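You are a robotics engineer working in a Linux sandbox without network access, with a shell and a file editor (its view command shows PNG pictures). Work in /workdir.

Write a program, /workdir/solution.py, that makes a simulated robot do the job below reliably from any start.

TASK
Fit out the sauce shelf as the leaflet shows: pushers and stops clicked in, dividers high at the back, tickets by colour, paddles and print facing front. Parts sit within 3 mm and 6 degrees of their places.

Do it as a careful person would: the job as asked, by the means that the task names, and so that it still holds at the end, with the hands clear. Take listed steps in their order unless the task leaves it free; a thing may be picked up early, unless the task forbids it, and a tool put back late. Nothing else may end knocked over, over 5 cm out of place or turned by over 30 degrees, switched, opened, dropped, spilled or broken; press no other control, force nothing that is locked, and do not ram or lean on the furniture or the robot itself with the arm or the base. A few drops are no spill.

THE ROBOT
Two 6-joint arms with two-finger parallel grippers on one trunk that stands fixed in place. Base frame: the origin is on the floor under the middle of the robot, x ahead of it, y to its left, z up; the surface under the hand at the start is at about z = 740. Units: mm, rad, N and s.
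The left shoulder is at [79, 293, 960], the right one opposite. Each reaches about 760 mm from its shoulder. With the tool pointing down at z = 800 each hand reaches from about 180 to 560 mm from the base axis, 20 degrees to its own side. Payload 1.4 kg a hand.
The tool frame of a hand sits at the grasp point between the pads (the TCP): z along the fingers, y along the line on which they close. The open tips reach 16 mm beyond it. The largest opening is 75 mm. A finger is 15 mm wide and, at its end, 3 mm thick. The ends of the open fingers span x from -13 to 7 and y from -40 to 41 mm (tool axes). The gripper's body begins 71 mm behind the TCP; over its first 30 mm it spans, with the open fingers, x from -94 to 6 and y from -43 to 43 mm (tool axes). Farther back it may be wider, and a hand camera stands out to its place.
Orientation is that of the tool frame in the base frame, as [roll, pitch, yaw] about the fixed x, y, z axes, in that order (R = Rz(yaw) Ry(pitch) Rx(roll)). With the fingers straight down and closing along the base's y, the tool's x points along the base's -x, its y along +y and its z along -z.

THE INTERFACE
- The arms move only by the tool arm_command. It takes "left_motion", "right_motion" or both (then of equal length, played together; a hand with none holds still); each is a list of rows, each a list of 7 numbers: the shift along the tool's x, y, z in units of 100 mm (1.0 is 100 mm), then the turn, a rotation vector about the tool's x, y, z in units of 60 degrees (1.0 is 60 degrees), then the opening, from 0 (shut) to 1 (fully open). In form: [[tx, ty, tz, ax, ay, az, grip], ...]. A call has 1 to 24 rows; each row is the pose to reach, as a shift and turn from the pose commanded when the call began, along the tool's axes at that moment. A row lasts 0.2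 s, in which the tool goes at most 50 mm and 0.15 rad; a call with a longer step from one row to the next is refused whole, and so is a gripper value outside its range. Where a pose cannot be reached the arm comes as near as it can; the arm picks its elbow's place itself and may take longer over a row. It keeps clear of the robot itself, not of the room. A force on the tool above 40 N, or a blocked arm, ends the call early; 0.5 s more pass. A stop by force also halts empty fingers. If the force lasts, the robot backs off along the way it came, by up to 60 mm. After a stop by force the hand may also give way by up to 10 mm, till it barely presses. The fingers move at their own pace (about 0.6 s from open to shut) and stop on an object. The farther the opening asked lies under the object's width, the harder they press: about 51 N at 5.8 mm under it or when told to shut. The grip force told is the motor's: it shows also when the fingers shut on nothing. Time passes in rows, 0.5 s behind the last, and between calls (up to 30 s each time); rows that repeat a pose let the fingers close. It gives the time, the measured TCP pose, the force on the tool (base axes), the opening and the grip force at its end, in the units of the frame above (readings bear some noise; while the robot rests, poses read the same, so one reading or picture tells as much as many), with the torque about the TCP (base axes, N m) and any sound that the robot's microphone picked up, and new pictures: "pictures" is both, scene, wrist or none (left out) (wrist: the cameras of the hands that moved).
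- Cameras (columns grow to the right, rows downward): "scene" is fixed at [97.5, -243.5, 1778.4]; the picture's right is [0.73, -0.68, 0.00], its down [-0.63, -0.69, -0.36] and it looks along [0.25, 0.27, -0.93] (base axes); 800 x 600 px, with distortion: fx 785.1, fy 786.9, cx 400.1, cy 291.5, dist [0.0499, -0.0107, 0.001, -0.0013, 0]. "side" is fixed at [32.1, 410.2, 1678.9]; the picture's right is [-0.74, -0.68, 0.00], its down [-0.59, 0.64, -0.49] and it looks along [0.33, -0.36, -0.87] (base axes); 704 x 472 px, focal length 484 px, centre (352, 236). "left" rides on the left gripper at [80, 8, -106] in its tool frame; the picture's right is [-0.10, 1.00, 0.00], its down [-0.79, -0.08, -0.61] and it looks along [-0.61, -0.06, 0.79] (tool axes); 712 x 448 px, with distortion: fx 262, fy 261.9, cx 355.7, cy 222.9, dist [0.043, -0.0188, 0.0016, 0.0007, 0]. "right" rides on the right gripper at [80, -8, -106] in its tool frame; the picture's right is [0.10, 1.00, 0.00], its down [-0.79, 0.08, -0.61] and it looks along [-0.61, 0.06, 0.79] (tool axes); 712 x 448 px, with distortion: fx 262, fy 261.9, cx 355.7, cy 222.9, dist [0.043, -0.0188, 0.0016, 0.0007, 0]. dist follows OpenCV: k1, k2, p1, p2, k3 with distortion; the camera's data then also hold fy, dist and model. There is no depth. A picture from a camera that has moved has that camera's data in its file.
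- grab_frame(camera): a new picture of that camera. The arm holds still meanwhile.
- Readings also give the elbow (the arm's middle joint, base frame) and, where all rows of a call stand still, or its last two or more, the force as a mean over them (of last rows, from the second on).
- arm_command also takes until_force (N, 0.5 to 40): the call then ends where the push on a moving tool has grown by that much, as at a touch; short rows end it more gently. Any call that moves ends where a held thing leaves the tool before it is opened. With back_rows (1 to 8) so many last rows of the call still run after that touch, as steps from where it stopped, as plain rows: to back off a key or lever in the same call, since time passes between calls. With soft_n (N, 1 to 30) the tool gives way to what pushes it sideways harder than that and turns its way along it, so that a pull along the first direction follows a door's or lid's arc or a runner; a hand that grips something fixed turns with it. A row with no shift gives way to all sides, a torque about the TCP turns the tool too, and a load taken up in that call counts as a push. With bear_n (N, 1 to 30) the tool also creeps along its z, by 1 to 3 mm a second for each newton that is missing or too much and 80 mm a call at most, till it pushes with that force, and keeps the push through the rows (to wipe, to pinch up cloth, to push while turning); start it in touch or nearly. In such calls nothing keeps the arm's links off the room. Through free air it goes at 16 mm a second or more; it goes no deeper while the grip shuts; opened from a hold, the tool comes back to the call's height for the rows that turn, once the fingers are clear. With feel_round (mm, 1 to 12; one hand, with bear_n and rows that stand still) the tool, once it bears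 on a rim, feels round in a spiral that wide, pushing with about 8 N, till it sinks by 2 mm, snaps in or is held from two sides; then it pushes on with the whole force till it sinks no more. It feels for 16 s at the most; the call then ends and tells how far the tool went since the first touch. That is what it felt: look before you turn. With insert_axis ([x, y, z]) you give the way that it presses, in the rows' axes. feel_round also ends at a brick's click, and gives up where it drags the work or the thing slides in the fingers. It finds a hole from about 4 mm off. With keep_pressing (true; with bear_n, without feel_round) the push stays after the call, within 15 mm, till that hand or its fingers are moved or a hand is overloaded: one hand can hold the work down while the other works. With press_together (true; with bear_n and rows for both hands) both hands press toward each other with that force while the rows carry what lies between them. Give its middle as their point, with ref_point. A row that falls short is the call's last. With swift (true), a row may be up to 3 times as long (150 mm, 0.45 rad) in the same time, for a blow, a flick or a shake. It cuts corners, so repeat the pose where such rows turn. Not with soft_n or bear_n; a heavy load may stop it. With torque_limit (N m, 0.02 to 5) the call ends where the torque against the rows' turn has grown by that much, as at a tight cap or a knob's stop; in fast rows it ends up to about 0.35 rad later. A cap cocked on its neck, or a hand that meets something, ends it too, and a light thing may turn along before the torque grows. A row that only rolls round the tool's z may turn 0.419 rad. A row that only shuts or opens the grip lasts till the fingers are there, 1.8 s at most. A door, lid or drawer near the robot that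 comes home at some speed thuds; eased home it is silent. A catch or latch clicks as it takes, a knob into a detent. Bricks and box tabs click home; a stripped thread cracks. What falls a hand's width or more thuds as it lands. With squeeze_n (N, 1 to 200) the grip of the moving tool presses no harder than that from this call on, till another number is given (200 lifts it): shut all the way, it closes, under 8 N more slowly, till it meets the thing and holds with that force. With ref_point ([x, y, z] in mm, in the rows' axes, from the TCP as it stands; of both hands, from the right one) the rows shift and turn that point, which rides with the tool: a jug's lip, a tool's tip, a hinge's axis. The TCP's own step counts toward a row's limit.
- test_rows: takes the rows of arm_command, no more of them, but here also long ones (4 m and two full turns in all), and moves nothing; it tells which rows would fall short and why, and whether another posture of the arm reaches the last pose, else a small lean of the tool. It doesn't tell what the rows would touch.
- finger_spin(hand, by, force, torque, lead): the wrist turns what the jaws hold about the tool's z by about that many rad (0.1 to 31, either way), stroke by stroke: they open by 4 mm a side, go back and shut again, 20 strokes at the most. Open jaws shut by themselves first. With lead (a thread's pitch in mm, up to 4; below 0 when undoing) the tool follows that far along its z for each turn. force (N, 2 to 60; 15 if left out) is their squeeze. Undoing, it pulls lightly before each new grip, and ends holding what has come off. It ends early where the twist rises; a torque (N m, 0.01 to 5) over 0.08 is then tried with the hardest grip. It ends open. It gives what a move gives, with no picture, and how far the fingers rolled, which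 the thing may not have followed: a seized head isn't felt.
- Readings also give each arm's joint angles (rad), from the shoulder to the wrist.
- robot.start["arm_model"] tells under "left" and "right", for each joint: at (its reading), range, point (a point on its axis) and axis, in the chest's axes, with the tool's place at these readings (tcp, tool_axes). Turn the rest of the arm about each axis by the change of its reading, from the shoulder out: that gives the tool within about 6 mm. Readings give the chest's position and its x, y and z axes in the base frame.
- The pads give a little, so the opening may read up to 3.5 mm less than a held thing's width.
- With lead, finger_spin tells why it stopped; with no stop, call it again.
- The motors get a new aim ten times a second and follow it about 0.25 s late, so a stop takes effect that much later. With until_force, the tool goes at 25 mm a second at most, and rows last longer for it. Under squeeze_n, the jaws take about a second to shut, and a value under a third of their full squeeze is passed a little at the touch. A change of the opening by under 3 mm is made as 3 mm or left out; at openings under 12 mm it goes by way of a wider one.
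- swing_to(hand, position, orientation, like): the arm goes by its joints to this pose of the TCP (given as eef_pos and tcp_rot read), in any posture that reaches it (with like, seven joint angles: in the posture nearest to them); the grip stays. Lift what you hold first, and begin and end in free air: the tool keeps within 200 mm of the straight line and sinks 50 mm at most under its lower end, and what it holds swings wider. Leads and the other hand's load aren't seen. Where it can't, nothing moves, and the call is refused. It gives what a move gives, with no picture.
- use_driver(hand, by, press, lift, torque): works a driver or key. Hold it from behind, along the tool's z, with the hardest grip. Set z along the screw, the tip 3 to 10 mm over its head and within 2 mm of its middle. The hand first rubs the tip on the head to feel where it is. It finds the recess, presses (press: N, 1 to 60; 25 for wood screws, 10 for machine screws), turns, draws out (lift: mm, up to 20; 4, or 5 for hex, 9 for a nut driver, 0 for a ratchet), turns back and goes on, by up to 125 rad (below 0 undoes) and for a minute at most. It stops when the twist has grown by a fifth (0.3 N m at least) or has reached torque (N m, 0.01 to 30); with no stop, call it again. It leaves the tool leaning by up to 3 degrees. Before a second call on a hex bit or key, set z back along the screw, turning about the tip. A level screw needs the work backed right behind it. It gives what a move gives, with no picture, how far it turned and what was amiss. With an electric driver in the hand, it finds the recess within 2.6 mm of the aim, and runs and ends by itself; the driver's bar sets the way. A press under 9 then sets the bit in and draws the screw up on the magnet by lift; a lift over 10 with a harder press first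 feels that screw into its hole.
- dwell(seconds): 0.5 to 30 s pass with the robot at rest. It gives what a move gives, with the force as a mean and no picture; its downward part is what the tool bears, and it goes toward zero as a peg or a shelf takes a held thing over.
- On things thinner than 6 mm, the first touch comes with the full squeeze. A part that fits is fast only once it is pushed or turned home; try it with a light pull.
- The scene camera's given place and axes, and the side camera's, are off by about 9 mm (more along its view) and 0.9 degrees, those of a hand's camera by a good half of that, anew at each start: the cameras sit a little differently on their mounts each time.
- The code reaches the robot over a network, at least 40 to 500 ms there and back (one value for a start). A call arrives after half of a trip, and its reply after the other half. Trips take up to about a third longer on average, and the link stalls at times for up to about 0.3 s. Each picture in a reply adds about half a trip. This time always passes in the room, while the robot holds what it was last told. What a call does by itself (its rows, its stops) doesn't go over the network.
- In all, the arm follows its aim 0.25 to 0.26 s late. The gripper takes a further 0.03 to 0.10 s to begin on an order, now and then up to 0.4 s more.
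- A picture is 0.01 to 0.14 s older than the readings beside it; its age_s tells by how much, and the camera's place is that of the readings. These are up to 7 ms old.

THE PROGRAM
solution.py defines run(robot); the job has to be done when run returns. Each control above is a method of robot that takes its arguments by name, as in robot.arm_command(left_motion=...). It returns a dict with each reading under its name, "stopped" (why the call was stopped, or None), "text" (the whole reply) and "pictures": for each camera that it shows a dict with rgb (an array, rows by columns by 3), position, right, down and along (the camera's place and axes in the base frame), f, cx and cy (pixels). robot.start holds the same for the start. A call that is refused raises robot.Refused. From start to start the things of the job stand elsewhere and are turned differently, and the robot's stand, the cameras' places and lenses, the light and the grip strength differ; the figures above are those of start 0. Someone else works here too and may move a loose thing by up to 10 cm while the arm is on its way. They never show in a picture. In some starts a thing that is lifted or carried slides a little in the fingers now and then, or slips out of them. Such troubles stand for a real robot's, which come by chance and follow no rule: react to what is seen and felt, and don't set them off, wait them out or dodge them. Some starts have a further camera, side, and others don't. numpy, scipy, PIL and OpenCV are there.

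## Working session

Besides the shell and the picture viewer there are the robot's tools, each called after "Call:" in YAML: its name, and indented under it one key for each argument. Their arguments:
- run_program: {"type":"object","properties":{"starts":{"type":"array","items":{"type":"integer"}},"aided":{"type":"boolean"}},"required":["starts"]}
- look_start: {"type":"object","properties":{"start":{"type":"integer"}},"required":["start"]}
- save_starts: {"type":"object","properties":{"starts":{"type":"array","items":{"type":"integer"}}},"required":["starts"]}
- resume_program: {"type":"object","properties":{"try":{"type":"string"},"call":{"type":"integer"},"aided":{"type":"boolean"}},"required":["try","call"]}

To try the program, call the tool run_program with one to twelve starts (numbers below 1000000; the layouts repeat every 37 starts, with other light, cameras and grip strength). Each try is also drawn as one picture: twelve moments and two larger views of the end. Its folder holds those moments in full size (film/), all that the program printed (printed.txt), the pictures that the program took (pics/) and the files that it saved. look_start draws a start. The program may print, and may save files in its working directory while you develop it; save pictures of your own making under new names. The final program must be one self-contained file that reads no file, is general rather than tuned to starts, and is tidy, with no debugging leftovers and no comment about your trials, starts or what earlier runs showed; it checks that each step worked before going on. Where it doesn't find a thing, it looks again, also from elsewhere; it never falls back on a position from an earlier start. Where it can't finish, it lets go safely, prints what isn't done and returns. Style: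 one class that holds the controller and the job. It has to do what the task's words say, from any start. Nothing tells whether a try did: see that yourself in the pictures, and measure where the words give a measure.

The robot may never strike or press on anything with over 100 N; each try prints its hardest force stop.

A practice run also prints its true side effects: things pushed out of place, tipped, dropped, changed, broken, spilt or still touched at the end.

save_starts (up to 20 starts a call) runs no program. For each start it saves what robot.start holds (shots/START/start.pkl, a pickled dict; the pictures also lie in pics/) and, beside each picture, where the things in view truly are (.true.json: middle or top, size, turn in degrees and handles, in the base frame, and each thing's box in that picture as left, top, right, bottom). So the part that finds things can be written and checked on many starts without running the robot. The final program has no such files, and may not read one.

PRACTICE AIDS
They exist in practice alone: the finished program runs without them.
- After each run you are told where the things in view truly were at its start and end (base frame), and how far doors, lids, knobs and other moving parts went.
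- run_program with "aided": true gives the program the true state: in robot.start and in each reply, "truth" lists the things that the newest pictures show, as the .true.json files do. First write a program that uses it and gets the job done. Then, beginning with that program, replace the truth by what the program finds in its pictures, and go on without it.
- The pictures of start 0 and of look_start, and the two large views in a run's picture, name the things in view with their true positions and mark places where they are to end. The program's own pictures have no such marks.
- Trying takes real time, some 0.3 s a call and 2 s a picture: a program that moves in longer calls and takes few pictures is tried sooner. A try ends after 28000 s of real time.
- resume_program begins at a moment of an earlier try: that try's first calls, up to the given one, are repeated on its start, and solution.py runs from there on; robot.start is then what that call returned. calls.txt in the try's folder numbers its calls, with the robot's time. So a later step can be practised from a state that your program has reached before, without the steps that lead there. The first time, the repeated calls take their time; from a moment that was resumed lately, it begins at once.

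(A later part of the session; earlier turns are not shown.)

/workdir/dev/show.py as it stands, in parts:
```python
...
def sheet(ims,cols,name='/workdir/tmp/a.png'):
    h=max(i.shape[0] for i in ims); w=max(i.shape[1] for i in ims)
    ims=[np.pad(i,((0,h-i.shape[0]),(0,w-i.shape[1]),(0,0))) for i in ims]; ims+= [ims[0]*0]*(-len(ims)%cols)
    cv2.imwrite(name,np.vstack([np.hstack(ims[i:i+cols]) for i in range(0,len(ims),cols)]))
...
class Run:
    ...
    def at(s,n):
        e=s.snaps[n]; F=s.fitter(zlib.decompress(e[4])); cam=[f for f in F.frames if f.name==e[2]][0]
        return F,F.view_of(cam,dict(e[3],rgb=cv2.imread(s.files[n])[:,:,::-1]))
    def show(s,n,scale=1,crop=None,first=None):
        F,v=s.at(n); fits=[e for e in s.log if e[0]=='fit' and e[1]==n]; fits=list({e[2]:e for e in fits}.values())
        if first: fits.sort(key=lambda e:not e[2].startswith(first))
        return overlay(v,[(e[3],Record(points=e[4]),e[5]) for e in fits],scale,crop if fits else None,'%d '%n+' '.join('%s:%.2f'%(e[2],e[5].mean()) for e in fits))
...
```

```bash
cd /workdir && cat src/c_filter.py src/d_vision.py
```

```text
class ShelfFitter:
    """The controller and the job."""

    def __init__(self, robot):
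        self.robot, self.reading = robot, robot.start
        self.cov = np.zeros((0, 0))
        self.frames, self.drawn, self.inspected = [], 0., False
        self.table, self.move = np.zeros((1, 3)), None
        self.random = np.random.default_rng(0)
        self.left, self.right = self.arms = [self.new_arm("left", 1), self.new_arm("right", -1)]
        self.cameras = {name: self.new_frame(name, T=self.camera_pose(picture), cov=spread(10, 10, 15, 1, 1, 1))
                        for name, picture in robot.start["pictures"].items() if name in ("scene", "side")}
        self.shelf = self.new_frame("shelf", shelf_shape())
        self.small_rack = self.new_frame("rack", rack_shape(156.8, 184.8))
        self.long_rack = self.new_frame("rack", rack_shape(230.4, 210.4))
        self.pushers = [self.new_frame("pusher", pusher_shape()) for _ in LANES]
        self.stops = [self.new_part("stop", stop_shape(), self.small_rack, pose(x, 48)) for x in (-60, 0, 60)]
        self.tickets = [self.new_part("ticket", ticket_shape(colour), self.small_rack, pose(x, -48))
                        for x, colour in ((0, "red"), (60, "green"), (-60, "yellow"))]
        self.dividers = [self.new_part("divider", divider_shape(), self.long_rack, pose(0, y, 1))
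                         for y in (-84, -42, 0, 42)]
        self.header = self.new_part("header", header_shape(), self.long_rack, pose(0, 88, yaw=90))
        self.holders = [self.shelf, self.small_rack, self.long_rack]
        self.parts = [*self.pushers, *self.stops, *self.dividers, *self.tickets, self.header]
        lanes = LANES["red"], LANES["green"], LANES["yellow"]
        self.steps = [Record(parts=parts, goal=goal, fitted=None) for parts, goal in (
            *((self.pushers, pose(48, y, 14)) for y in lanes),
            *((self.stops, pose(-79, y, 10)) for y in lanes),
            *((self.dividers, pose(0, y, 11)) for y in DIVIDER_ROWS),
            *(([ticket], pose(-106, y, 10)) for ticket, y in zip(self.tickets, lanes)),
            ([self.header], pose(101, 0, 10)))]

    # ------------------------------------------------------------ the filter

    def new_states(self, cov):
        first = len(self.cov)
        self.cov = np.pad(self.cov, (0, len(cov)))
        self.cov[first:, first:] = cov
        return slice(first, len(self.cov))

    def new_frame(self, name, form=None, parent=None, T=None, cov=np.zeros((6, 6))):
        """Something with an uncertain pose T in its parent's frame; T is None until it has been found."""
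        self.frames.append(Record(states=self.new_states(cov), name=name, shape=form, whole=None, parent=parent, T=T,
                                  arm=None, doubted=False, clicked=False, shunned=[]))
        return self.frames[-1]

    def new_part(self, name, form, rack, T):
        return self.new_frame(name, form, rack, T, spread(.4, .4, .2, 1, 1, .5))

    def new_arm(self, side, sense):
        """An arm's joints are each off by an offset, a flex under load, some play and a rest that drifts."""
        arm = Record(side=side, sense=sense, load=None, calibrated=False, gap=FULL_GAP,
                     chain=arm_chain(self.reading["arm_model"][side], self.reading["chest position"]),
                     errors=np.zeros((4, 6)), bias=np.zeros(6), drift=np.array([1.2, 1.2, 1.2, 2.5, 2.5, 3]) / 1000)
        arm.errors[1:3] = np.array([[1, 1, 1, 12, 12, 12], [2, .5, .5, 1, 2, 2]]) / 1000
        deviations = np.r_[20, 20, 20, 60, 60, 60, .5, .5, .5, 6, 6, 6, 1, 1, 1, 2, 2, 2, arm.drift * 1000] / 1000
        arm.states = self.new_states(np.diag(deviations ** 2))
        arm.q = arm.aim = joint_angles(arm.chain, self.read_pose(arm))
        arm.base = self.new_frame("base", T=pose(*arm.chain.origin), cov=spread(4, 4, 6, .6, .6, .1))
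        arm.hand = self.new_frame("hand", hand_shape(arm.gap, sense), arm.base, np.eye(4))
        arm.hand.arm = arm
        mount = inv(self.read_pose(arm)) @ self.camera_pose(self.reading["pictures"][side])
        arm.camera = self.new_frame(side, None, arm.hand, mount, spread(4, 4, 6, .5, .5, .5))
        arm.housing = box(*mount[:3, 3:] + [(-18, 22), (-22, 22), (-25, 15)], "black")
        return arm

    def read_pose(self, arm):
        roll, pitch, yaw = np.degrees(self.reading[arm.side + "_tcp_rot"])
        return pose(*self.reading[arm.side + "_eef_pos"], yaw, pitch, roll)

    @staticmethod
    def camera_pose(picture):
        T = pose(*picture["position"])
        T[:3, :3] = Rotation.from_matrix(np.transpose([picture[k] for k in ("right", "down", "along")])).as_matrix()
        return T

    @staticmethod
    def causes(arm, q, lead):
        """What each of a joint's four errors is multiplied by, at q with the aim ahead of it by lead."""
        torque = forward(arm.chain, q)[2] - STIFFNESS * lead
        return np.array([np.ones(6), torque, np.clip(torque / STIFFNESS / FRICTION, -1, 1), np.ones(6)])

    def linearise(self, frame):
        """A frame's pose in the room, and the step that an error of each state would give it."""
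        if frame is None:
            return np.eye(4), np.zeros((6, len(self.cov)))
        T, slope = self.linearise(frame.parent)
        if frame.arm:
            arm = frame.arm
            causes = self.causes(arm, arm.q, arm.aim - arm.bias - arm.q)
            tool, twists, _ = forward(arm.chain, arm.q + (causes * arm.errors).sum(0))
            T = T @ pose(*-arm.chain.origin)
            slope[:, arm.states] = np.tile(adjoint(T) @ twists, 4) * causes.ravel()
            T = T @ tool
        T = T @ frame.T
        slope[:, frame.states] = adjoint(T)
        return T, slope

    def relation(self, frame, other):
        """A frame's pose in another's, and its slope by the states, as steps in the frame itself."""
        (T, slope), (U, other_slope) = self.linearise(frame), self.linearise(other)
        return inv(U) @ T, adjoint(inv(T)) @ (slope - other_slope)

    def where(self, frame, other=None):
        if other is None and not frame.arm:
            return self.where(frame.parent) @ frame.T if frame.parent else frame.T
        return self.relation(frame, other)[0]

    def correct(self, slope, weight, pull, noise):
        """Takes in a measured step, given by its information matrix and vector and by further noise."""
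        gain = self.cov @ slope.T @ inv(np.eye(6) + weight @ (slope @ self.cov @ slope.T + noise))
        change = gain @ pull
        self.cov -= gain @ weight @ slope @ self.cov
        self.cov = (self.cov + self.cov.T) / 2
        for arm in self.arms:
            arm.errors += change[arm.states].reshape(4, 6)
        for frame in self.frames:
            if frame.T is not None:
                frame.T = frame.T @ step_pose(change[frame.states])

    def loosen(self, frame, cov):
        self.cov[frame.states, frame.states] += cov

    def put(self, frame, parent, T, cov=np.zeros((6, 6))):
        """Forgets what was known of a frame and sets it anew."""
        frame.parent, frame.T = parent, T
        self.cov[frame.states] = self.cov[:, frame.states] = 0
        self.loosen(frame, cov)

    def hand_to(self, frame, parent, cov):
        """From now on the frame rides on another parent."""
        frame.T, slope = self.relation(frame, parent)
        frame.parent = parent
        change = np.eye(len(self.cov))
        change[frame.states] = slope
        self.cov = change @ self.cov @ change.T
        self.loosen(frame, cov)

    def take_reading(self, reading):
        self.reading = reading
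        for arm in self.arms:
            if arm.load and "snap" in str(reading.get("heard")):
                arm.load.clicked = True
            q = joint_angles(arm.chain, self.read_pose(arm))
            keep = np.exp(-np.abs(q - arm.q) / .3 - norm(q - arm.q) / 1.5 - .01)
            rest = np.arange(arm.states.stop - 6, arm.states.stop)
            self.cov[rest] *= keep[:, None]
            self.cov[:, rest] *= keep
            self.cov[rest, rest] += (1 - keep ** 2) * arm.drift ** 2
            arm.errors[3] *= keep
            arm.q = q

    def known(self, frame):
        return frame is None or frame.T is not None and self.known(frame.parent)

    def fitted(self):
        return [step.fitted for step in self.steps if step.fitted]

    def things(self):
        return [frame for frame in self.frames if frame.shape and not frame.arm and self.known(frame)]

    # ------------------------------------------------------------ seeing

    def snap(self, camera):
        """A new picture, taken once the arms have come to rest."""
        self.take_reading(self.robot.dwell(seconds=.5))
        reading = self.robot.grab_frame(camera=camera.name)
        for arm in self.arms:
            arm.hand.shape = hand_shape(self.reading[arm.side + "_finger_gap"], arm.sense)
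        return self.view_of(camera, reading["pictures"][camera.name])

    def view_of(self, camera, picture):
        return Record(camera=camera, T=self.where(camera),
                      hands=[(arm.hand.shape, self.where(arm.hand, camera)) for arm in self.arms],
                      image=cv2.GaussianBlur(picture["rgb"].astype(np.float32), (0, 0), .6),
                      focal=(picture["f"], picture.get("fy", picture["f"])), centre=(picture["cx"], picture["cy"]),
                      dist=picture.get("dist", np.zeros(5)))

    def scenery(self, view, thing):
        """All other things, in the camera's frame."""
        return [hand for hand in view.hands if not thing.arm] + [
            (other.shape, inv(view.T) @ self.where(other)) for other in self.things()
            if other is not thing and not (thing.whole and other in self.fitted())]

    def outline(self, view, form, T, scenery):
        """The points of a shape's outline that the camera should see, and the change of colour at each."""
        eye = inv(T)[:3, 3]
        rays, pixels = unit(form.points - eye), project(view, carry(T, form.points))
        on = np.flatnonzero((np.einsum("nfi,ni->nf", form.faces, rays).prod(1) < 0) & in_frame(view, pixels))
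        on = on[np.unique(np.c_[form.line[on], pixels[on] // 1.5], axis=0, return_index=True)[1]]
        faces, radius = form.faces[on], form.radius[on]
        outward = unit(np.cross(form.along[on], rays[on]))
        outward *= np.sign((outward * faces.sum(1)).sum(1, keepdims=True))
        points = form.points[on] + radius * (outward - faces.sum(1) / (1 + faces.prod(1).sum(1, keepdims=True)))
        pixel = norm(points - eye, axis=1, keepdims=True) / view.focal[0]
        depth, _ = cast([(form, T, -.15)] + [(*other, 1.5) for other in scenery], np.zeros(3),
                        carry(T, form.points[on]))
        beside = carry(T, form.points[on] + 2 * pixel * outward)
        beyond, behind = cast([(form, T, 0)] + [(*other, 0) for other in scenery], np.zeros(3), beside)
        beside = beside @ view.T[:3, :3].T
        ground = view.T[:3, 3] + beside * (view.T[2, 3] - TABLE_Z) / np.maximum(-beside[:, 2:], 1e-3)
        unknown = np.isinf(beyond) & (self.off_table(ground) > 55)
        behind[unknown] = COLOURS["room"]
        own = np.array([body.colour for body in form.solids])[form.owner[on]]
        faint = norm(own - behind, axis=1) < 45
        contrast = unit(np.where(faint[:, None], 1, own - behind - form.by_hue * (own - behind).mean(1)[:, None]))
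        seen = (depth >= 1) & (~faint | (own == COLOURS["clear"]).all(1))
        return Record(points=points[seen], along=form.along[on][seen], outward=outward[seen],
                      faces=faces[seen], owner=form.owner[on][seen],  # DEV
                      line=form.line[on][seen], contrast=contrast[seen], faint=faint[seen],
                      say=np.where(faint | unknown, .35, 1)[seen])

    def off_table(self, points):
        """How far points lie outside the part of the table on which the things stood at first."""
        return (points[:, :2] @ self.table[:, :2].T + self.table[:, 2]).max(1)

    def guesses(self, view, rim, T, cov, blur):
        """A few steps, within cov, that bring the outline near to edges of the picture."""
        some = self.random.permutation(len(rim.points))[:160]
        points, normals = rim.points[some], trace(view, rim, T)[1][some]
        pixels = project(view, carry(T, points))
        slope = np.array([project(view, carry(T @ step_pose(1e-4 * e), points)) - pixels for e in np.eye(6)]) / 1e-4
        root, kept, scale = np.linalg.cholesky(cov), np.zeros((1, 6)), 1.2
        for _ in range(4):
            width = np.clip(blur * scale / 4, 1, 6)
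            image = cv2.GaussianBlur(view.image, (0, 0), width * .7)
            draws = np.vstack([kept, kept[self.random.integers(len(kept), size=1200)]
                               + scale * self.random.normal(size=(1200, 6))])
            moved = pixels + np.tensordot(draws @ root.T, slope, 1)
            fall = ((sample(image, moved - width * normals) - sample(image, moved + width * normals))
                    * rim.contrast[some]).sum(2)
            score = np.tanh(np.where(rim.faint[some], np.abs(fall), fall) / 30).mean(1) - .003 * (draws ** 2).sum(1)
            kept, scale = draws[np.argsort(-score)[:25]], scale * .45
        return kept[[0, 4, 12]] @ root.T

    def refine(self, view, form, T, cov, scenery, step, reaches):
        """Fits the outline to the edges by least squares, starting from the pose T moved by step."""
        fit = Record(step=step, share=0., count=0)
        for turn, reach in enumerate(reaches):
            if turn % 2 == 0:
                fit.rim = self.outline(view, form, T @ step_pose(fit.step), scenery)
            if len(fit.rim.points) < 15:
                return Record(step=step, share=0., count=0)
            pixels, normals, rate = trace(view, fit.rim, T @ step_pose(fit.step))
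            offset, strength = seek_edges(view, fit.rim, pixels, normals, reach)
            wanted, miss = offset + rate @ fit.step, offset
            for width in (reach, reach / 2, reach / 3, reach / 3):
                trust = np.clip(strength / 8 - .2, 0, 1) / (1 + (miss / width) ** 2) ** 2
                shared = .2 ** 2 + (.12 * norm(rate[:, :3], axis=1)) ** 2       # the error common to an edge
                weights = trust / (.4 ** 2 + np.bincount(fit.rim.line, trust)[fit.rim.line] * shared / 2)
                fit.weight, fit.pull = rate.T * weights @ rate, rate.T * weights @ wanted
                fit.step = np.linalg.solve(inv(cov) + fit.weight, fit.pull)
                miss = wanted - rate @ fit.step
            fit.good = (np.abs(miss) < np.maximum(1.1, .4 * norm(rate[:, :3], axis=1))) & (strength > 3)
            fit.share, fit.count = np.average(fit.good, weights=fit.rim.say), len(miss)
        return fit

    def best_fit(self, view, thing, noise=spread(.1, .1, .1, .06, .06, .06)):
        """Fits a thing near where it is expected; None if too little of it is in view."""
        T, slope = self.relation(thing, view.camera)
        form, cov, scenery = thing.whole or thing.shape, slope @ self.cov @ slope.T + noise, self.scenery(view, thing)
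        rim = self.outline(view, form, T, scenery)
        if len(rim.points) < 25:
            return None
        rate = trace(view, rim, T)[2]
        blur = np.sqrt(np.median(((rate @ cov) * rate).sum(1)))
        steps = [np.zeros(6), *(self.guesses(view, rim, T, cov, blur) if blur > 2 else ())]
        fits = [self.refine(view, form, T, cov, scenery, step, (6, 4, 3, 2.5)) for step in steps]
        for fit in fits:
            fit.slope, fit.noise = slope, noise
            fit.share *= min(2 * fit.count / len(rim.points), 1) * (fit.step @ inv(cov) @ fit.step < 60)
        self.note("fit", view, thing, T, cov, max(fits, key=lambda fit: fit.share), blur)  # DEV
        return max(fits, key=lambda fit: fit.share)

    def accept(self, view, fit, least=.7):
        """Takes a fit into the filter if the picture bears out that share of its outline."""
        if fit is None or fit.share < least:
            return False
        self.correct(fit.slope, fit.weight, fit.pull, fit.noise)
        view.T = self.where(view.camera)
        view.hands = [(arm.hand.shape, self.where(arm.hand, view.camera)) for arm in self.arms]
        return True

    def observe(self, view, thing, least=.7):
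        return self.accept(view, self.best_fit(view, thing), least)

    def matches(self, view, placed, stances, centre, reach, grain, count=1):
        """Where on the table, within reach of centre, the picture looks like the shapes: (score, pose) pairs."""
        eye, foot = view.T[:3, 3], pose(*centre, TABLE_Z)
        corners = np.vstack([carry(foot @ stance @ T, form.corners) for stance in stances for form, T in placed])
        level = corners[:, 2].mean()
        shadows = eye + (corners - eye) * (level - eye[2]) / (corners[:, 2:] - eye[2])
        half, shifts = int(np.abs(shadows[:, :2] - centre).max() / grain) + 6, int(reach / grain)

        def grid(n):
            xy = np.moveaxis(np.mgrid[-n:n + 1, -n:n + 1], 0, 2) * grain + centre
            return np.dstack([xy, np.full(xy.shape[:2], level)])

        rays = carry(inv(view.T), grid(half + shifts))
        pixels = project(view, rays)
        seen = in_frame(view, pixels)
        seen[seen] = cast([(*hand, 4) for hand in view.hands], np.zeros(3), rays[seen])[0] > 1
        if not seen.any():
            return []
        ground = np.log(sample(view.image, pixels) + 25)
        ground[~seen] = np.median(ground[seen], axis=0)
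        found = []
        for stance in stances:
            depth, colour = cast([(form, foot @ stance @ T, 0) for form, T in placed], eye,
                                 grid(half).reshape(-1, 3) - eye)
            mask = cv2.dilate(np.isfinite(depth).reshape(2 * half + 1, -1).astype(np.float32), np.ones((9, 9)))
            model = cv2.GaussianBlur(np.log(colour + 25).reshape(*mask.shape, 3).astype(np.float32), (0, 0), .8)
            score = likeness(ground, model, mask)
            for _ in range(count):
                row, column = np.unravel_index(score.argmax(), score.shape)
                found.append((score[row, column], pose((row - shifts) * grain, (column - shifts) * grain) @ foot @ stance))
                cv2.circle(score, (int(column), int(row)), int(40 / grain), -1, -1)
        return found

    def search(self, views, thing, centre, reach):
        """Seeks a thing of unknown pose on the table, within reach of centre; all the views have to agree."""
        self.put(thing, None, None)
        placed = [(thing.shape, np.eye(4))] + [(part.shape, part.T) for part in self.parts if part.parent is thing]
        if thing.name in ("shelf", "rack"):
            grain, rough = 3, [pose(yaw=yaw) for yaw in (-14, 0, 14)]
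            fine = [pose(yaw=yaw) for yaw in range(-20, 21, 5)]
        else:
            grain, rough, fine = 2, stances(thing.shape, 120), stances(thing.shape, 15)

        def ranked(*how):
            return sorted((match for view in views for match in self.matches(view, placed, *how)), key=lambda m: -m[0])

        def free(T):
            return all(distance(other.shape.solids, carry(inv(self.where(other)) @ T, [thing.shape.middle])) > 12
                       for other in self.things())

        best = 0, None
        spots = [(score, T) for score, T in ranked(rough, np.array(centre), reach, 4, 6) if free(T)]
        for _, guess in distinct(spots, thing, 35, 4)[:5]:
            for score, T in distinct(ranked(fine, carry(guess, thing.shape.middle)[:2], 24, grain), thing, 35, .35):
                share = self.agreement(views, thing, T) if score > .4 and free(T) else 0
                self.note("try", thing, T, score, share)  # DEV
                if share > .7 and share + score / 2 > best[0]:
                    best = share + score / 2, T
            if best[0] > 1.15:
                break
        if best[0]:
            self.put(thing, None, best[1], on_table(best[1], 5, 7))
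        return bool(best[0])

    def agreement(self, views, thing, T):
        """The share of a thing's outline that the views show, if it stands at about T."""
        cov = on_table(T, 4, 6) + spread(2, 2, 2, .5, .5, .5)
        fits = [self.refine(view, thing.whole or thing.shape, inv(view.T) @ T, cov, self.scenery(view, thing),
                            np.zeros(6), (8, 5, 3, 2.5)) for view in views]
        shares = [fit.share for fit in fits if fit.count > 60]
        return np.mean(shares) if len(shares) >= min(2, len(views)) else 0.

    def measure(self, view, thing):
        """Observes a thing that may have slid a little: True if it is there, False if not, None if it is hidden."""
        held = thing.parent is not None and thing.parent.arm is not None
        if held:
            self.loosen(thing, in_hand(thing.T, .5, 1))
        fit, cov = self.best_fit(view, thing), self.cov.copy()
        if fit and fit.share < .75:
            if held:
                self.loosen(thing, in_hand(thing.T, 4, 10))
            elif thing.parent and thing.name != "pusher":
                self.loosen(thing, 4 * in_seat(thing))
            else:
                self.loosen(thing, on_table(thing.T, 6, 5))
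            if self.accept(view, self.best_fit(view, thing, spread(1, 1, 1, .3, .3, .3)), max(.7, fit.share + .15)):
                self.note("SLID", self.label(thing))  # DEV
                return True
            self.cov = cov
        return fit and self.accept(view, fit, .5)

    def look(self, arm, *things):
        """Takes a picture from the hand, gets its bearings from what stands around, and measures the things."""
        view = self.snap(arm.camera)
        for holder in sorted(filter(self.known, self.holders), key=lambda holder: norm((holder.T - view.T)[:3, 3])):
            if holder not in things:
                self.observe(view, holder)
        view.missing = [thing for thing in things if self.measure(view, thing) is False]
        return view
```

```bash
cd /workdir && cat src/e_motion.py src/f_plan.py; cat dev/build.py dev/x1.py
```

```text
    # ------------------------------------------------------------ moving

    def play(self, arm, aims):
        """Runs the arm through joint aims, a row each."""
        poses, last = [forward(arm.chain, arm.aim)[0]], arm.aim
        for aim in aims:
            step = inv(poses[-1]) @ forward(arm.chain, aim)[0]
            rows = int(max(norm(step[:3, 3]) / 42, norm(pose_step(step)[3:]) / .135)) + 1
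            poses += [forward(arm.chain, q)[0] for q in np.linspace(last, aim, rows + 1)[1:]]
            last = aim
        arm.aim = last
        for first in range(0, len(poses) - 1, 24):
            steps = [inv(poses[first]) @ T for T in poses[first + 1:first + 25]]
            rows = [[*T[:3, 3] / 100, *pose_step(T)[3:] / np.radians(60), arm.gap / FULL_GAP] for T in steps]
            self.take_reading(self.robot.arm_command(**{arm.side + "_motion": np.array(rows).tolist()}))
            if self.reading["stopped"] or "out of reach" in self.reading["text"]:
                self.note("stopped", [l for l in self.reading["text"].split("\n") if not l.startswith(("left_", "right_", "chest"))], aims[-1])  # DEV
                reason = self.reading["stopped"] or "out of reach"
                self.regain_aim(arm)
                raise RuntimeError(f"the {arm.side} arm stopped short ({reason})")

    def regain_aim(self, arm):
        """Rows count from the last aim, which a stop leaves unknown; an absolute order sets it again."""
        place, turn, angles = (self.reading[arm.side + key] for key in ("_eef_pos", "_tcp_rot", "_joint angles"))
        arm.aim, arm.bias = arm.q, np.zeros(6)
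        self.take_reading(self.robot.swing_to(hand=arm.side, position=place, orientation=turn, like=angles))

    def angles_for(self, arm, T):
        """The joint readings at which the hand truly has the pose T."""
        q = joint_angles(arm.chain, pose(*arm.chain.origin) @ inv(arm.base.T) @ T, .975)
        q = q - (self.causes(arm, q, 0) * arm.errors).sum(0)
        return np.clip(q, arm.chain.low + .06, arm.chain.high - .06)

    def follow(self, arm, path):
        """Moves through joint angles, aiming beyond them by what friction holds back, and learns how much that is."""
        heading = np.tanh(np.diff([arm.q, *path], axis=0) / .0007)
        self.play(arm, path + arm.bias + TRAIL * heading)
        if norm((forward(arm.chain, path[-1])[0] - self.read_pose(arm))[:3, 3]) > 24:
            raise RuntimeError(f"something is in the {arm.side} hand's way")
        miss = np.clip(path[-1] - arm.q, -.015, .015) * np.abs(heading[-1])
        arm.bias = np.clip(arm.bias + .45 * miss, -.04, .04)

    def glide(self, arm, T, pace=25.):
        """Moves the hand along a straight line, by about pace mm a row."""
        start = self.where(arm.hand)
        turn, shift = pose_step(inv(start) @ T)[3:], T[:3, 3] - start[:3, 3]
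        rows = int(max(norm(shift), 220 * norm(turn)) / pace) + 1
        self.follow(arm, np.array([
            self.angles_for(arm, pose(*shift * share) @ start @ step_pose(np.r_[0, 0, 0, turn * share]))
            for share in np.linspace(0, 1, rows + 1)[1:]]))

    def settle(self, arm, T, tolerance, pace, points=((0, 0, 0),)):
        """Glides to T and corrects until the points of the hand are within tolerance of their places."""
        for _ in range(4):
            self.glide(arm, T, pace)
            miss = carry(T - self.where(arm.hand), points)
            self.note("settle", miss[0], (self.angles_for(arm, T) - arm.q) * 1000, arm.bias * 1000)  # DEV
            if norm(miss * (1, 1, .5), axis=1).max() < tolerance:
                break

    def raised(self, arm, T, height):
        """T, moved clear of the robot and by height over the table, and tipped forward if it is out of reach."""
        corners = [arm.hand.shape.corners, arm.housing.corners]
        if arm.load:
            corners.append(carry(arm.load.T, arm.load.shape.corners))
        pivot = pose(*(T @ arm.load.T if arm.load else T)[:3, 3])
        for pitch in range(0, 46, 3):
            U = pivot @ pose(pitch=-pitch) @ inv(pivot) @ T
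            points = carry(U, np.vstack(corners))
            U = pose(max(0, -ahead_of_robot(points)), 0, max(0, TABLE_Z + height - points[:, 2].min())) @ U
            if norm((self.hand_at(arm, self.angles_for(arm, pose(4, 0, 4) @ U)) - pose(4, 0, 4) @ U)[:3, 3]) < 1:
                break
        return U

    def travel(self, arm, T):
        """Goes up, across above everything, and down to T."""
        here = self.where(arm.hand)
        way = np.linspace(here[:2, 3], T[:2, 3], 8)
        corners = np.vstack([[*way[0], TABLE_Z + 58]] + [carry(self.where(thing), thing.shape.corners)
                                                         for thing in self.things() if thing is not arm.load])
        height = corners[norm(corners[:, None, :2] - way, axis=2).min(1) < 200, 2].max() - TABLE_Z + 24
        start, end = self.raised(arm, here, height), self.raised(arm, T, height)
        if start[2, 3] > here[2, 3] + 5:
            self.glide(arm, start)
        goal = self.angles_for(arm, end)
        path = np.linspace(arm.q, goal, int(np.abs(goal - arm.q).max() / .08) + 2)[1:-1]
        self.follow(arm, np.array([*(self.angles_for(arm, self.raised(arm, self.hand_at(arm, q), height))
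                                     for q in path), goal]))
        if end[2, 3] > T[2, 3] + 1:
            self.glide(arm, T)

    def hand_at(self, arm, q):
        """The hand's true pose at the joint readings q."""
        return arm.base.T @ pose(*-arm.chain.origin) @ forward(arm.chain, q + (self.causes(arm, q, 0) * arm.errors).sum(0))[0]

    def open_to(self, arm, gap):
        arm.gap = float(np.clip(gap, 0, FULL_GAP))
        self.play(arm, [arm.aim] * 2)

    def park(self, arm):
        spot = tool_pose(245, arm.sense * 500, TABLE_Z + 220, yaw=arm.sense * 30)
        if norm((self.where(arm.hand) - spot)[:3, 3]) > 60:
            self.travel(arm, spot)

    def engage(self, arm):
        """Gives an arm the room to work."""
        self.park(self.other(arm))

    def other(self, arm):
        return self.left if arm is self.right else self.right

    def lean(self, arm, q, forces, points):
        """The aim at which the arm, held at q, pushes with forces at points of the room."""
        wrench = np.c_[np.atleast_2d(forces), np.cross(np.atleast_2d(points), forces)].sum(0)
        return q + arm.bias + forward(arm.chain, q)[1].T @ wrench / 1000 / STIFFNESS

    def cramp(self, arm, aim):
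        """By how much an aim has the hand nearer to the robot than the arm would follow."""
        corners = np.vstack([arm.hand.shape.corners, arm.housing.corners])
        return max(0, 3 - ahead_of_robot(carry(forward(arm.chain, aim)[0], corners)))

    def eased(self, arm, aim):
        """An aim that leans ahead as far as it must to stay clear of the robot."""
        for _ in range(20):
            if self.cramp(arm, aim):
                aim = self.lean(arm, aim - arm.bias, (.25, 0, 0), self.where(arm.hand)[:3, 3])
        return aim

    # ------------------------------------------------------------ planning

    def posture_costs(self, arm, hands):
        """How awkward each hand pose is; infinite where the arm cannot take it, or not lift from it."""
        shift = pose(*arm.chain.origin) @ inv(arm.base.T)
        q = np.stack([joint_angles(arm.chain, shift @ pose(z=z) @ hands) for z in (0, 35)]) - arm.errors[0]
        margin = np.minimum(q - arm.chain.low, arm.chain.high - q).min((0, -1))
        stretch = (.42 / np.maximum(q[..., 2].min(0), .1)) ** 4
        pitch = np.degrees(np.arctan2(-hands[..., 2, 0], -hands[..., 2, 2]))
        usable = (margin > .1) & (-50 < pitch) & (pitch < 70) & (np.abs(hands[..., 2, 1]) < .3)
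        return np.where(usable, ((pitch - 15) / 35) ** 2 + .15 / np.maximum(margin, .1) + stretch, np.inf)

    def clearance(self, arm, part, place, grasp, play):
        """The room round the hand when it holds a part at a place or opens by play; its body's counts half."""
        hand, room = place @ grasp.T, np.inf
        shut, opened = hand_shape(grasp.width, arm.sense), hand_shape(grasp.width + play, arm.sense)
        if separation([*opened.solids, arm.housing], part.shape, inv(grasp.T)) < 3:
            return 0.
        others = [(thing.shape, inv(hand) @ self.where(thing)) for thing in self.things()
                  if thing is not part and norm((self.where(thing) - hand)[:2, 3]) < 360]
        for solids, share in (([*opened.untraced, *shut.untraced, arm.housing], .5), (opened.traced + shut.traced, 1)):
            corners = carry(hand, np.vstack([body.corners for body in solids]))
            room = min(room, ahead_of_robot(corners), share * (corners[:, 2].min() - TABLE_Z))
            for other in others:
                if room > 0:
                    room = min(room, share * separation(solids, *other))
        return room

    def free_spots(self, part):
        """Spots on the table that are clear of all other things."""
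        others = [(thing.shape.solids, inv(self.where(thing))) for thing in self.things() if thing is not part]
        points = np.array(list(itertools.product(range(200, 620, 45), range(-560, 560, 45), [TABLE_Z + 8])))
        return [pose(*point[:2], TABLE_Z) for point in points[self.off_table(points) < -15]
                if all(distance(solids, carry(T, [point])) > 50 for solids, T in others)]

    def rests(self, part):
        """Places where a part can be put down on its way: (holder, pose on it) pairs."""
        if part.name == "divider":
            places = [(self.shelf, pose(0, y, 11)) for y in DIVIDER_ROWS]
        elif part.name == "stop":
            places = [(self.small_rack, pose(x, 48)) for x in (-60, 0, 60)]
        elif part.name == "ticket":
            places = [(self.shelf, pose(-106, y, 10)) for y in LANES.values()]
            places += [(self.small_rack, pose(x, y)) for x in (-60, 0, 60) for y in (-48, 48)]
        elif part.name == "pusher":
            spots = [(self.shelf, pose(-22, y, 14)) for y in LANES.values()]
            spots += [(None, spot) for spot in self.free_spots(part)]
            ups = np.array([(0, 0, 1), (1, 0, 0), self.where(part)[2, :3]])
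            ways = [T for T in stances(part.shape, 30) if (ups @ T[2, :3]).max() > .95]
            return [(holder, spot @ way) for holder, spot in spots for way in ways]
        else:
            places = []
        return [(holder, T) for holder, T in places
                if all(norm((self.where(holder) @ T - self.where(thing))[:3, 3]) > 15 for thing in self.things())]

    def plan(self, part, goal):
        """The first move of the best way to bring a part to its goal on the shelf, with regrasps if need be."""
        places = [(part.parent, part.T), (self.shelf, goal), *self.rests(part)]
        poses = np.array([self.where(holder) @ T if holder else T for holder, T in places])
        kind = KINDS[part.name]
        holds = list(itertools.product(self.arms, kind.grasps))
        hands = poses[:, None] @ np.array([grasp.T for grasp in kind.grasps])
        costs = np.hstack([self.posture_costs(arm, hands) for arm in self.arms]) + [grasp.cost for _, grasp in holds]
        for arm, shunned in part.shunned:
            costs += [3 * (other is arm and norm(pose_step(inv(shunned.T) @ grasp.T) * [1, 1, 1, 60, 60, 60]) < 20)
                      for other, grasp in holds]
        detour = 4 + norm(poses[:, :2, 3] - poses[0, :2, 3], axis=1) / 400
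        checked = set()
        while len(checked) < 1500:
            total, layers, best = np.r_[0, np.full(len(places) - 1, np.inf)], [], (np.inf, 0)
            for moves in range(1, 5):
                taken = total[:, None] + costs
                put = taken.min(0) + costs
                layers.append((taken.argmin(0), put.argmin(1)))
                total = put.min(1) + detour
                best = min(best, (total[1], moves))
                total[:2] = np.inf
            (cost, moves), place, steps = best, 1, []
            if cost == np.inf:
                break
            for sources, means in layers[moves - 1::-1]:
                steps += [(place, means[place]), (sources[means[place]], means[place])]
                place = steps[-1][0]
            if checked.issuperset(steps):
                place, hold = steps[-2]
                return Record(cost=cost, part=part, arm=holds[hold][0], grasp=holds[hold][1], tries=0,
                              source=places[0], target=places[place])
            for place, hold in set(steps) - checked:
                arm, grasp = holds[hold]
                room = self.clearance(arm, part, poses[place], grasp, RELEASE_PLAY if place == 1 else GRASP_PLAY)
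                costs[place, hold] += (6 / min(room, 6)) ** 2 - 1 if room > .5 else np.inf
                q, hardest = self.angles_for(arm, poses[place] @ grasp.T), 30 if place == 1 and kind.clicks else 8
                for force, weight in ((8, 1), (hardest, .3)):
                    costs[place, hold] += weight * self.cramp(arm, self.lean(arm, q, (-1, 0, -force), poses[place, :3, 3]))
                checked.add((place, hold))
        return None

"""build.py [final | tail.py ...] -> solution.py ; always writes tmp/sol.py (importable, with DEV lines)"""
import sys,glob,re
body=''.join(open(f).read() for f in sorted(glob.glob('/workdir/src/[a-z]_*.py')))
open('/workdir/tmp/sol.py','w').write(body)
if sys.argv[1:]==['final']:
    open('/workdir/solution.py','w').write(''.join(l for l in body.splitlines(True) if '# DEV' not in l))
elif sys.argv[1:]:
    open('/workdir/solution.py','w').write(body+''.join(open(f).read() if f.endswith('.py') else f+'\n' for f in ['/workdir/dev/wrap.py']+sys.argv[1:]))

def main(F): F.work()
```

```bash
cd /workdir && cat dev/show.py dev/wrap.py dev/zoom.py dev/ev dev/resume.py; ls; ls runs 2>/dev/null | tail -30; df -h . | tail -1
```

```text
import sys; sys.path[:0]=['/workdir/tmp','/workdir/dev']
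from sol import *
np.set_printoptions(precision=2,suppress=True,linewidth=200)
def overlay(view,items,s=2,crop=None,label=''):
    """items: (T camera-frame, rim, good)"""
    im=cv2.resize(view.image[:,:,::-1],None,fx=s,fy=s,interpolation=cv2.INTER_CUBIC).clip(0,255).astype(np.uint8); U=[]
    for T,rim,good in items:
        uv=project(view,carry(T,rim.points)); U.append(uv)
        for k,u in enumerate((uv+.5)*s-.5): cv2.circle(im,(int(u[0]*8),int(u[1]*8)),7,(255,255,0) if good is None else (0,255,0) if good[k] else (255,0,255),-1,cv2.LINE_AA,3)
    if crop:
        c=(U[0].min(0)+U[0].max(0))/2*s; im=cv2.getRectSubPix(im,crop,(int(c[0])+.5,int(c[1])+.5))
    if view.camera.name in('left','right'): im=im[::-1,::-1].copy()
    cv2.putText(im,label,(3,14),0,.5,(0,0,0),3); cv2.putText(im,label,(3,14),0,.5,(0,255,255),1)
    return im
def sheet(ims,cols,name='/workdir/tmp/a.png'):
    h=max(i.shape[0] for i in ims); w=max(i.shape[1] for i in ims)
    ims=[np.pad(i,((0,h-i.shape[0]),(0,w-i.shape[1]),(0,0))) for i in ims]; ims+= [ims[0]*0]*(-len(ims)%cols)
    cv2.imwrite(name,np.vstack([np.hstack(ims[i:i+cols]) for i in range(0,len(ims),cols)]))
def pusher_T(t):
    T=pose(yaw=t['yaw']+90,pitch=-90 if t['tilt'] else 0); return pose(*t['centre'])@T@pose(2.5,0,-29)
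def deg(v): return np.r_[v[:3],np.degrees(v[3:])]
import pickle,glob,zlib,os
class Run:
    def __init__(s,name):
        s.dir=sorted(glob.glob(f'/workdir/runs/{name}*'))[0]; d=pickle.load(open(s.dir+'/log.pkl','rb')); s.start=d['start']; s.log=d['log']; s.marks=d['marks']
        s.snaps={e[1]:e for e in s.log if e[0]=='snap'}
        files=[f for f in sorted(glob.glob(s.dir+'/pics/*.png'),key=lambda f:int(os.path.basename(f).split('_')[0])) if not os.path.basename(f).startswith('000')]
        s.files=dict(zip(s.snaps,files[-len(s.snaps):]))
    def fitter(s,b):
        F=ShelfFitter(Record(start=s.start)); forms=[f.shape for f in F.frames]; F.__dict__.update(pickle.loads(b))
        for f,x in zip(F.frames,forms): f.shape=x; f.whole=None
        F.record(F.steps[0], F.steps[0].fitted)
        for a in F.arms: a.hand.shape=hand_shape(F.reading[a.side+'_finger_gap'],a.sense)
        F.label=lambda t:t.name; F.notes=[]; F.note=lambda *a:F.notes.append(a); return F
    def at(s,n):
        e=s.snaps[n]; F=s.fitter(zlib.decompress(e[4])); cam=[f for f in F.frames if f.name==e[2]][0]
        return F,F.view_of(cam,dict(e[3],rgb=cv2.imread(s.files[n])[:,:,::-1]))
    def show(s,n,scale=1,crop=None,first=None):
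        F,v=s.at(n); fits=[e for e in s.log if e[0]=='fit' and e[1]==n]; fits=list({e[2]:e for e in fits}.values())
        if first: fits.sort(key=lambda e:not e[2].startswith(first))
        return overlay(v,[(e[3],Record(points=e[4]),e[5]) for e in fits],scale,crop if fits else None,'%d '%n+' '.join('%s:%.2f'%(e[2],e[5].mean()) for e in fits))
if __name__=='__main__':
    R=Run(sys.argv[1]); mode=sys.argv[2]; ns=[min(R.snaps,key=lambda n:abs(n-int(a))) for a in sys.argv[3:]]
    if mode=='full': sheet([R.show(n) for n in ns],2)
    elif mode=='big': sheet([R.show(n,2) for n in ns],1)
    else: sheet([R.show(n,2.5,(470,400),mode) for n in ns],3)


# ======================================================= dev wrapper
import pickle, time, traceback, os
np.set_printoptions(precision=2, suppress=True, linewidth=200)
def deg(v): return np.r_[v[:3], np.degrees(v[3:])]
class Spy:
    def __init__(s, robot): s.robot = robot; s.start = robot.start; s.Refused = robot.Refused; s.n = 0; s.last = robot.start; s.rt = 0
    def __getattr__(s, k):
        def call(**kw):
            s.n += 1; t = time.time(); s.last = getattr(s.robot, k)(**kw); s.rt += time.time() - t; return s.last
        return call
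class Dev(ShelfFitter):
    log = []; lines = []; marks = []
    def say(s, *a): s.lines.append('[%d] ' % s.robot.n + ' '.join(('%.2f' % x if isinstance(x, float) else str(x)) for x in a))
    def label(s, t): return t.name + str([f is t for f in s.frames if f.name == t.name].index(True))
    def state(s):
        d = {k: v for k, v in s.__dict__.items() if k != 'robot'}; d['reading'] = {k: v for k, v in s.reading.items() if k != 'pictures'}
        forms = [f.shape for f in s.frames]
        for f in s.frames: f.shape = None
        whole, s.shelf.whole = s.shelf.whole, None
        b = pickle.dumps(d); s.shelf.whole = whole
        for f, x in zip(s.frames, forms): f.shape = x
        return b
    def snap(s, camera):
        v = super().snap(camera); v.n = s.robot.n; p = s.robot.last['pictures'][camera.name]
        import zlib
        s.log.append(('snap', v.n, camera.name, {k: x for k, x in p.items() if k != 'rgb'}, zlib.compress(s.state(), 1))); return v
    def note(s, kind, *a):
        if kind == 'fit':
            view, thing, T, cov, fit, blur = a; found = fit.share >= .7
            s.say('  fit', s.label(thing), 'OK ' if found else 'BAD', 'sh %.2f n %d blur %.1f chi %.0f' % (fit.share, fit.count, blur, fit.step @ inv(cov) @ fit.step), deg(fit.step))
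            if fit.count: s.log.append(('fit', view.n, s.label(thing), T @ step_pose(fit.step), fit.rim.points.astype(np.float32), fit.good, found))
        elif kind == 'try': a[3] > .55 and s.say('   try', s.label(a[0]), a[1][:3, 3], a[1][2, :3], float(a[2]), float(a[3]))
        elif kind == 'mark':
            s.say('MARK', *a); s.marks.append((s.robot.n, a, s.state()))
        else: s.say(kind, *a)
def restore(F, b):
    forms = [f.shape for f in F.frames]; F.__dict__.update(pickle.loads(b))
    for f, x in zip(F.frames, forms): f.shape = x; f.whole = None
    F.record(F.steps[0], F.steps[0].fitted)
RESUME = None
def run(robot):
    t0 = time.time(); spy = Spy(robot)
    if RESUME:
        import base64, zlib
        start, n, b = pickle.loads(zlib.decompress(base64.b64decode(RESUME))); now = spy.start; spy.start = start
        F = Dev(spy); restore(F, b); spy.n = n
    else: F = Dev(spy)
    try: main(F)
    except Exception: F.say(traceback.format_exc()); print(traceback.format_exc()[-1500:])
    print('calls', spy.n, 'robot t', F.reading['t'], 'real %.0f in calls %.0f' % (time.time() - t0, spy.rt))
    st = dict(spy.start); st['pictures'] = {c: {k: x for k, x in p.items() if k != 'rgb'} for c, p in st['pictures'].items()}
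    pickle.dump(dict(start=st, log=F.log, marks=F.marks), open('log.pkl', 'wb')); open('log.txt', 'w').write('\n'.join(F.lines) + '\n')
"""zoom.py THING SCALE RUN:CALL.. : close view of a fit (THING 'full' for whole pictures)"""
from show import *
ims=[]
for a in sys.argv[3:]:
    if ':' in a: r,a=a.split(':'); R=Run(r.replace('_','_start'))
    n=min(R.snaps,key=lambda n:abs(n-int(a))); ims.append(R.show(n,float(sys.argv[2]),None if sys.argv[1]=='full' else (600,440),sys.argv[1]))
sheet(ims,2)
#!/bin/bash
# ev RUN [from [to]] : main events only
f=$(ls -d /workdir/runs/$1*|head -1)/log.txt
awk -F'[][]' -v a=${2:-0} -v b=${3:-99999} '$2+0>=a && $2+0<=b' $f | grep "${G:-move \|MISHAP\|stopped \[\|SLID\|watch\| gap }" | grep -v "MISHAP.*stopped short" | sed "s/  */ /g; s/\['t: [0-9.]*', //; s/hand out of reach, approached as far as the arm can//; s/, \"[a-z]* joints allow[^\"]*\"\]//; s/the arm would meet the robot's//; s/; the commanded pose is now the measured one//; s/\([0-9]\.[0-9]\)[0-9]/\1/g" | cut -c1-${W:-150}
"""resume.py RUN CALL -> tmp/resume.py"""
import sys,pickle,glob,zlib,base64
d=pickle.load(open(sorted(glob.glob(f'/workdir/runs/{sys.argv[1]}*'))[0]+'/log.pkl','rb'))
if len(sys.argv)<3: print([(m[0],*m[1]) for m in d['marks']]); sys.exit()
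m=[m for m in d['marks'] if m[0]==int(sys.argv[2])][-1]
open('/workdir/tmp/resume.py','w').write('RESUME = %r\n'%base64.b64encode(zlib.compress(pickle.dumps((d['start'],m[0],m[2])))))
dev
pics
runs
shots
solution.py
src
start0
tmp
029_start105
029_start107
029_start109
029_start11
029_start112
029_start114
029_start116
029_start118
029_start2
029_start4
030_start107
030_start11
030_start112
030_start118
030_start2
030_start4
031_start107
032_start2
033_start107
034_start118
035_start107
035_start11
035_start2
035_start37
035_start43
035_start45
036_start11
036_start43
036_start45
036_start74
/dev/vda        252G  5.3G   76G   7% /
```

```bash
cd /workdir && export OMP_NUM_THREADS=1 && cat > tmp/v1.py <<'E'
import sys; sys.path.insert(0,'dev')
from show import *
ims=[]
for r in ('036_start43','036_start45'):
    R=Run(r)
    ns=[n for n in R.snaps if sum(1 for e in R.log if e[0]=='fit' and e[1]==n and e[2].startswith('divider'))>=3]
    print(r,ns)
    for n in ns[:2]:
        F,v=R.at(n); im=R.show(n,2.6,(900,640),'shelf'); ims.append(im)
sheet(ims,2)
E
python tmp/v1.py; for r in 036_start43 036_start45 036_start74 036_start11; do echo $r; grep "fit divider" runs/$r/log.txt | tail -24 | awk '{printf "%s %s %s/%s  ", $1,$3,$6,$8}'; echo; done
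```

```text
036_start43 [529, 533, 696, 700]
036_start45 [622, 626]
036_start43
[519] divider3 1.00/73  [524] divider3 0.98/111  [529] divider0 0.69/133  [529] divider0 0.65/126  [529] divider1 0.63/150  [529] divider1 0.68/133  [529] divider2 0.99/165  [529] divider3 0.95/146  [533] divider0 0.92/138  [533] divider1 0.95/177  [533] divider2 0.93/140  [533] divider3 0.97/136  [696] divider0 0.59/129  [696] divider0 0.58/127  [696] divider1 0.70/147  [696] divider1 0.65/146  [696] divider2 0.97/174  [696] divider3 0.73/137  [696] divider3 0.83/156  [700] divider0 0.95/136  [700] divider1 0.98/171  [700] divider2 0.90/140  [700] divider3 0.38/138  [700] divider3 0.95/133  
036_start45
[385] divider2 1.00/73  [391] divider2 0.91/154  [393] divider2 0.99/72  [401] divider2 0.83/117  [403] divider2 1.00/72  [408] divider2 0.96/119  [414] divider3 1.00/82  [421] divider3 0.70/84  [421] divider3 0.75/84  [429] divider3 0.88/74  [435] divider3 0.91/172  [437] divider3 1.00/70  [448] divider3 0.94/115  [450] divider3 1.00/72  [455] divider3 0.98/120  [622] divider0 0.95/127  [622] divider1 0.92/147  [622] divider2 0.92/175  [622] divider3 0.79/132  [626] divider0 0.54/145  [626] divider0 0.74/93  [626] divider1 0.95/163  [626] divider2 0.86/133  [626] divider3 0.94/147  
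036_start74
[648] divider3 0.66/129  [652] divider0 0.61/145  [652] divider0 0.66/151  [652] divider1 0.00/175  [652] divider1 0.98/160  [652] divider2 0.92/141  [652] divider3 0.93/145  [663] divider3 0.00/149  [663] divider3 0.99/149  [668] divider3 0.92/154  [673] divider3 0.95/99  [675] divider3 0.96/86  [680] divider3 0.98/149  [709] divider0 0.91/148  [709] divider1 0.65/132  [709] divider1 0.67/133  [709] divider2 0.95/179  [709] divider3 0.69/155  [709] divider3 0.69/164  [713] divider0 0.72/142  [713] divider0 0.76/152  [713] divider1 0.92/178  [713] divider2 0.88/137  [713] divider3 0.94/148  
036_start11
[663] divider3 0.85/133  [673] divider3 0.30/183  [673] divider3 0.77/149  [677] divider3 0.92/183  [683] divider3 0.83/132  [685] divider3 0.89/72  [690] divider3 0.98/161  [696] divider0 0.94/122  [696] divider1 0.97/132  [696] divider2 1.00/166  [696] divider3 0.70/151  [696] divider3 0.69/148  [700] divider0 0.76/133  [700] divider1 0.94/168  [700] divider2 0.91/132  [700] divider3 0.95/125  [740] divider0 0.93/141  [740] divider1 0.99/138  [740] divider2 0.92/178  [740] divider3 0.81/144  [744] divider0 0.85/125  [744] divider1 0.88/170  [744] divider2 0.79/131  [744] divider3 0.96/117  
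```

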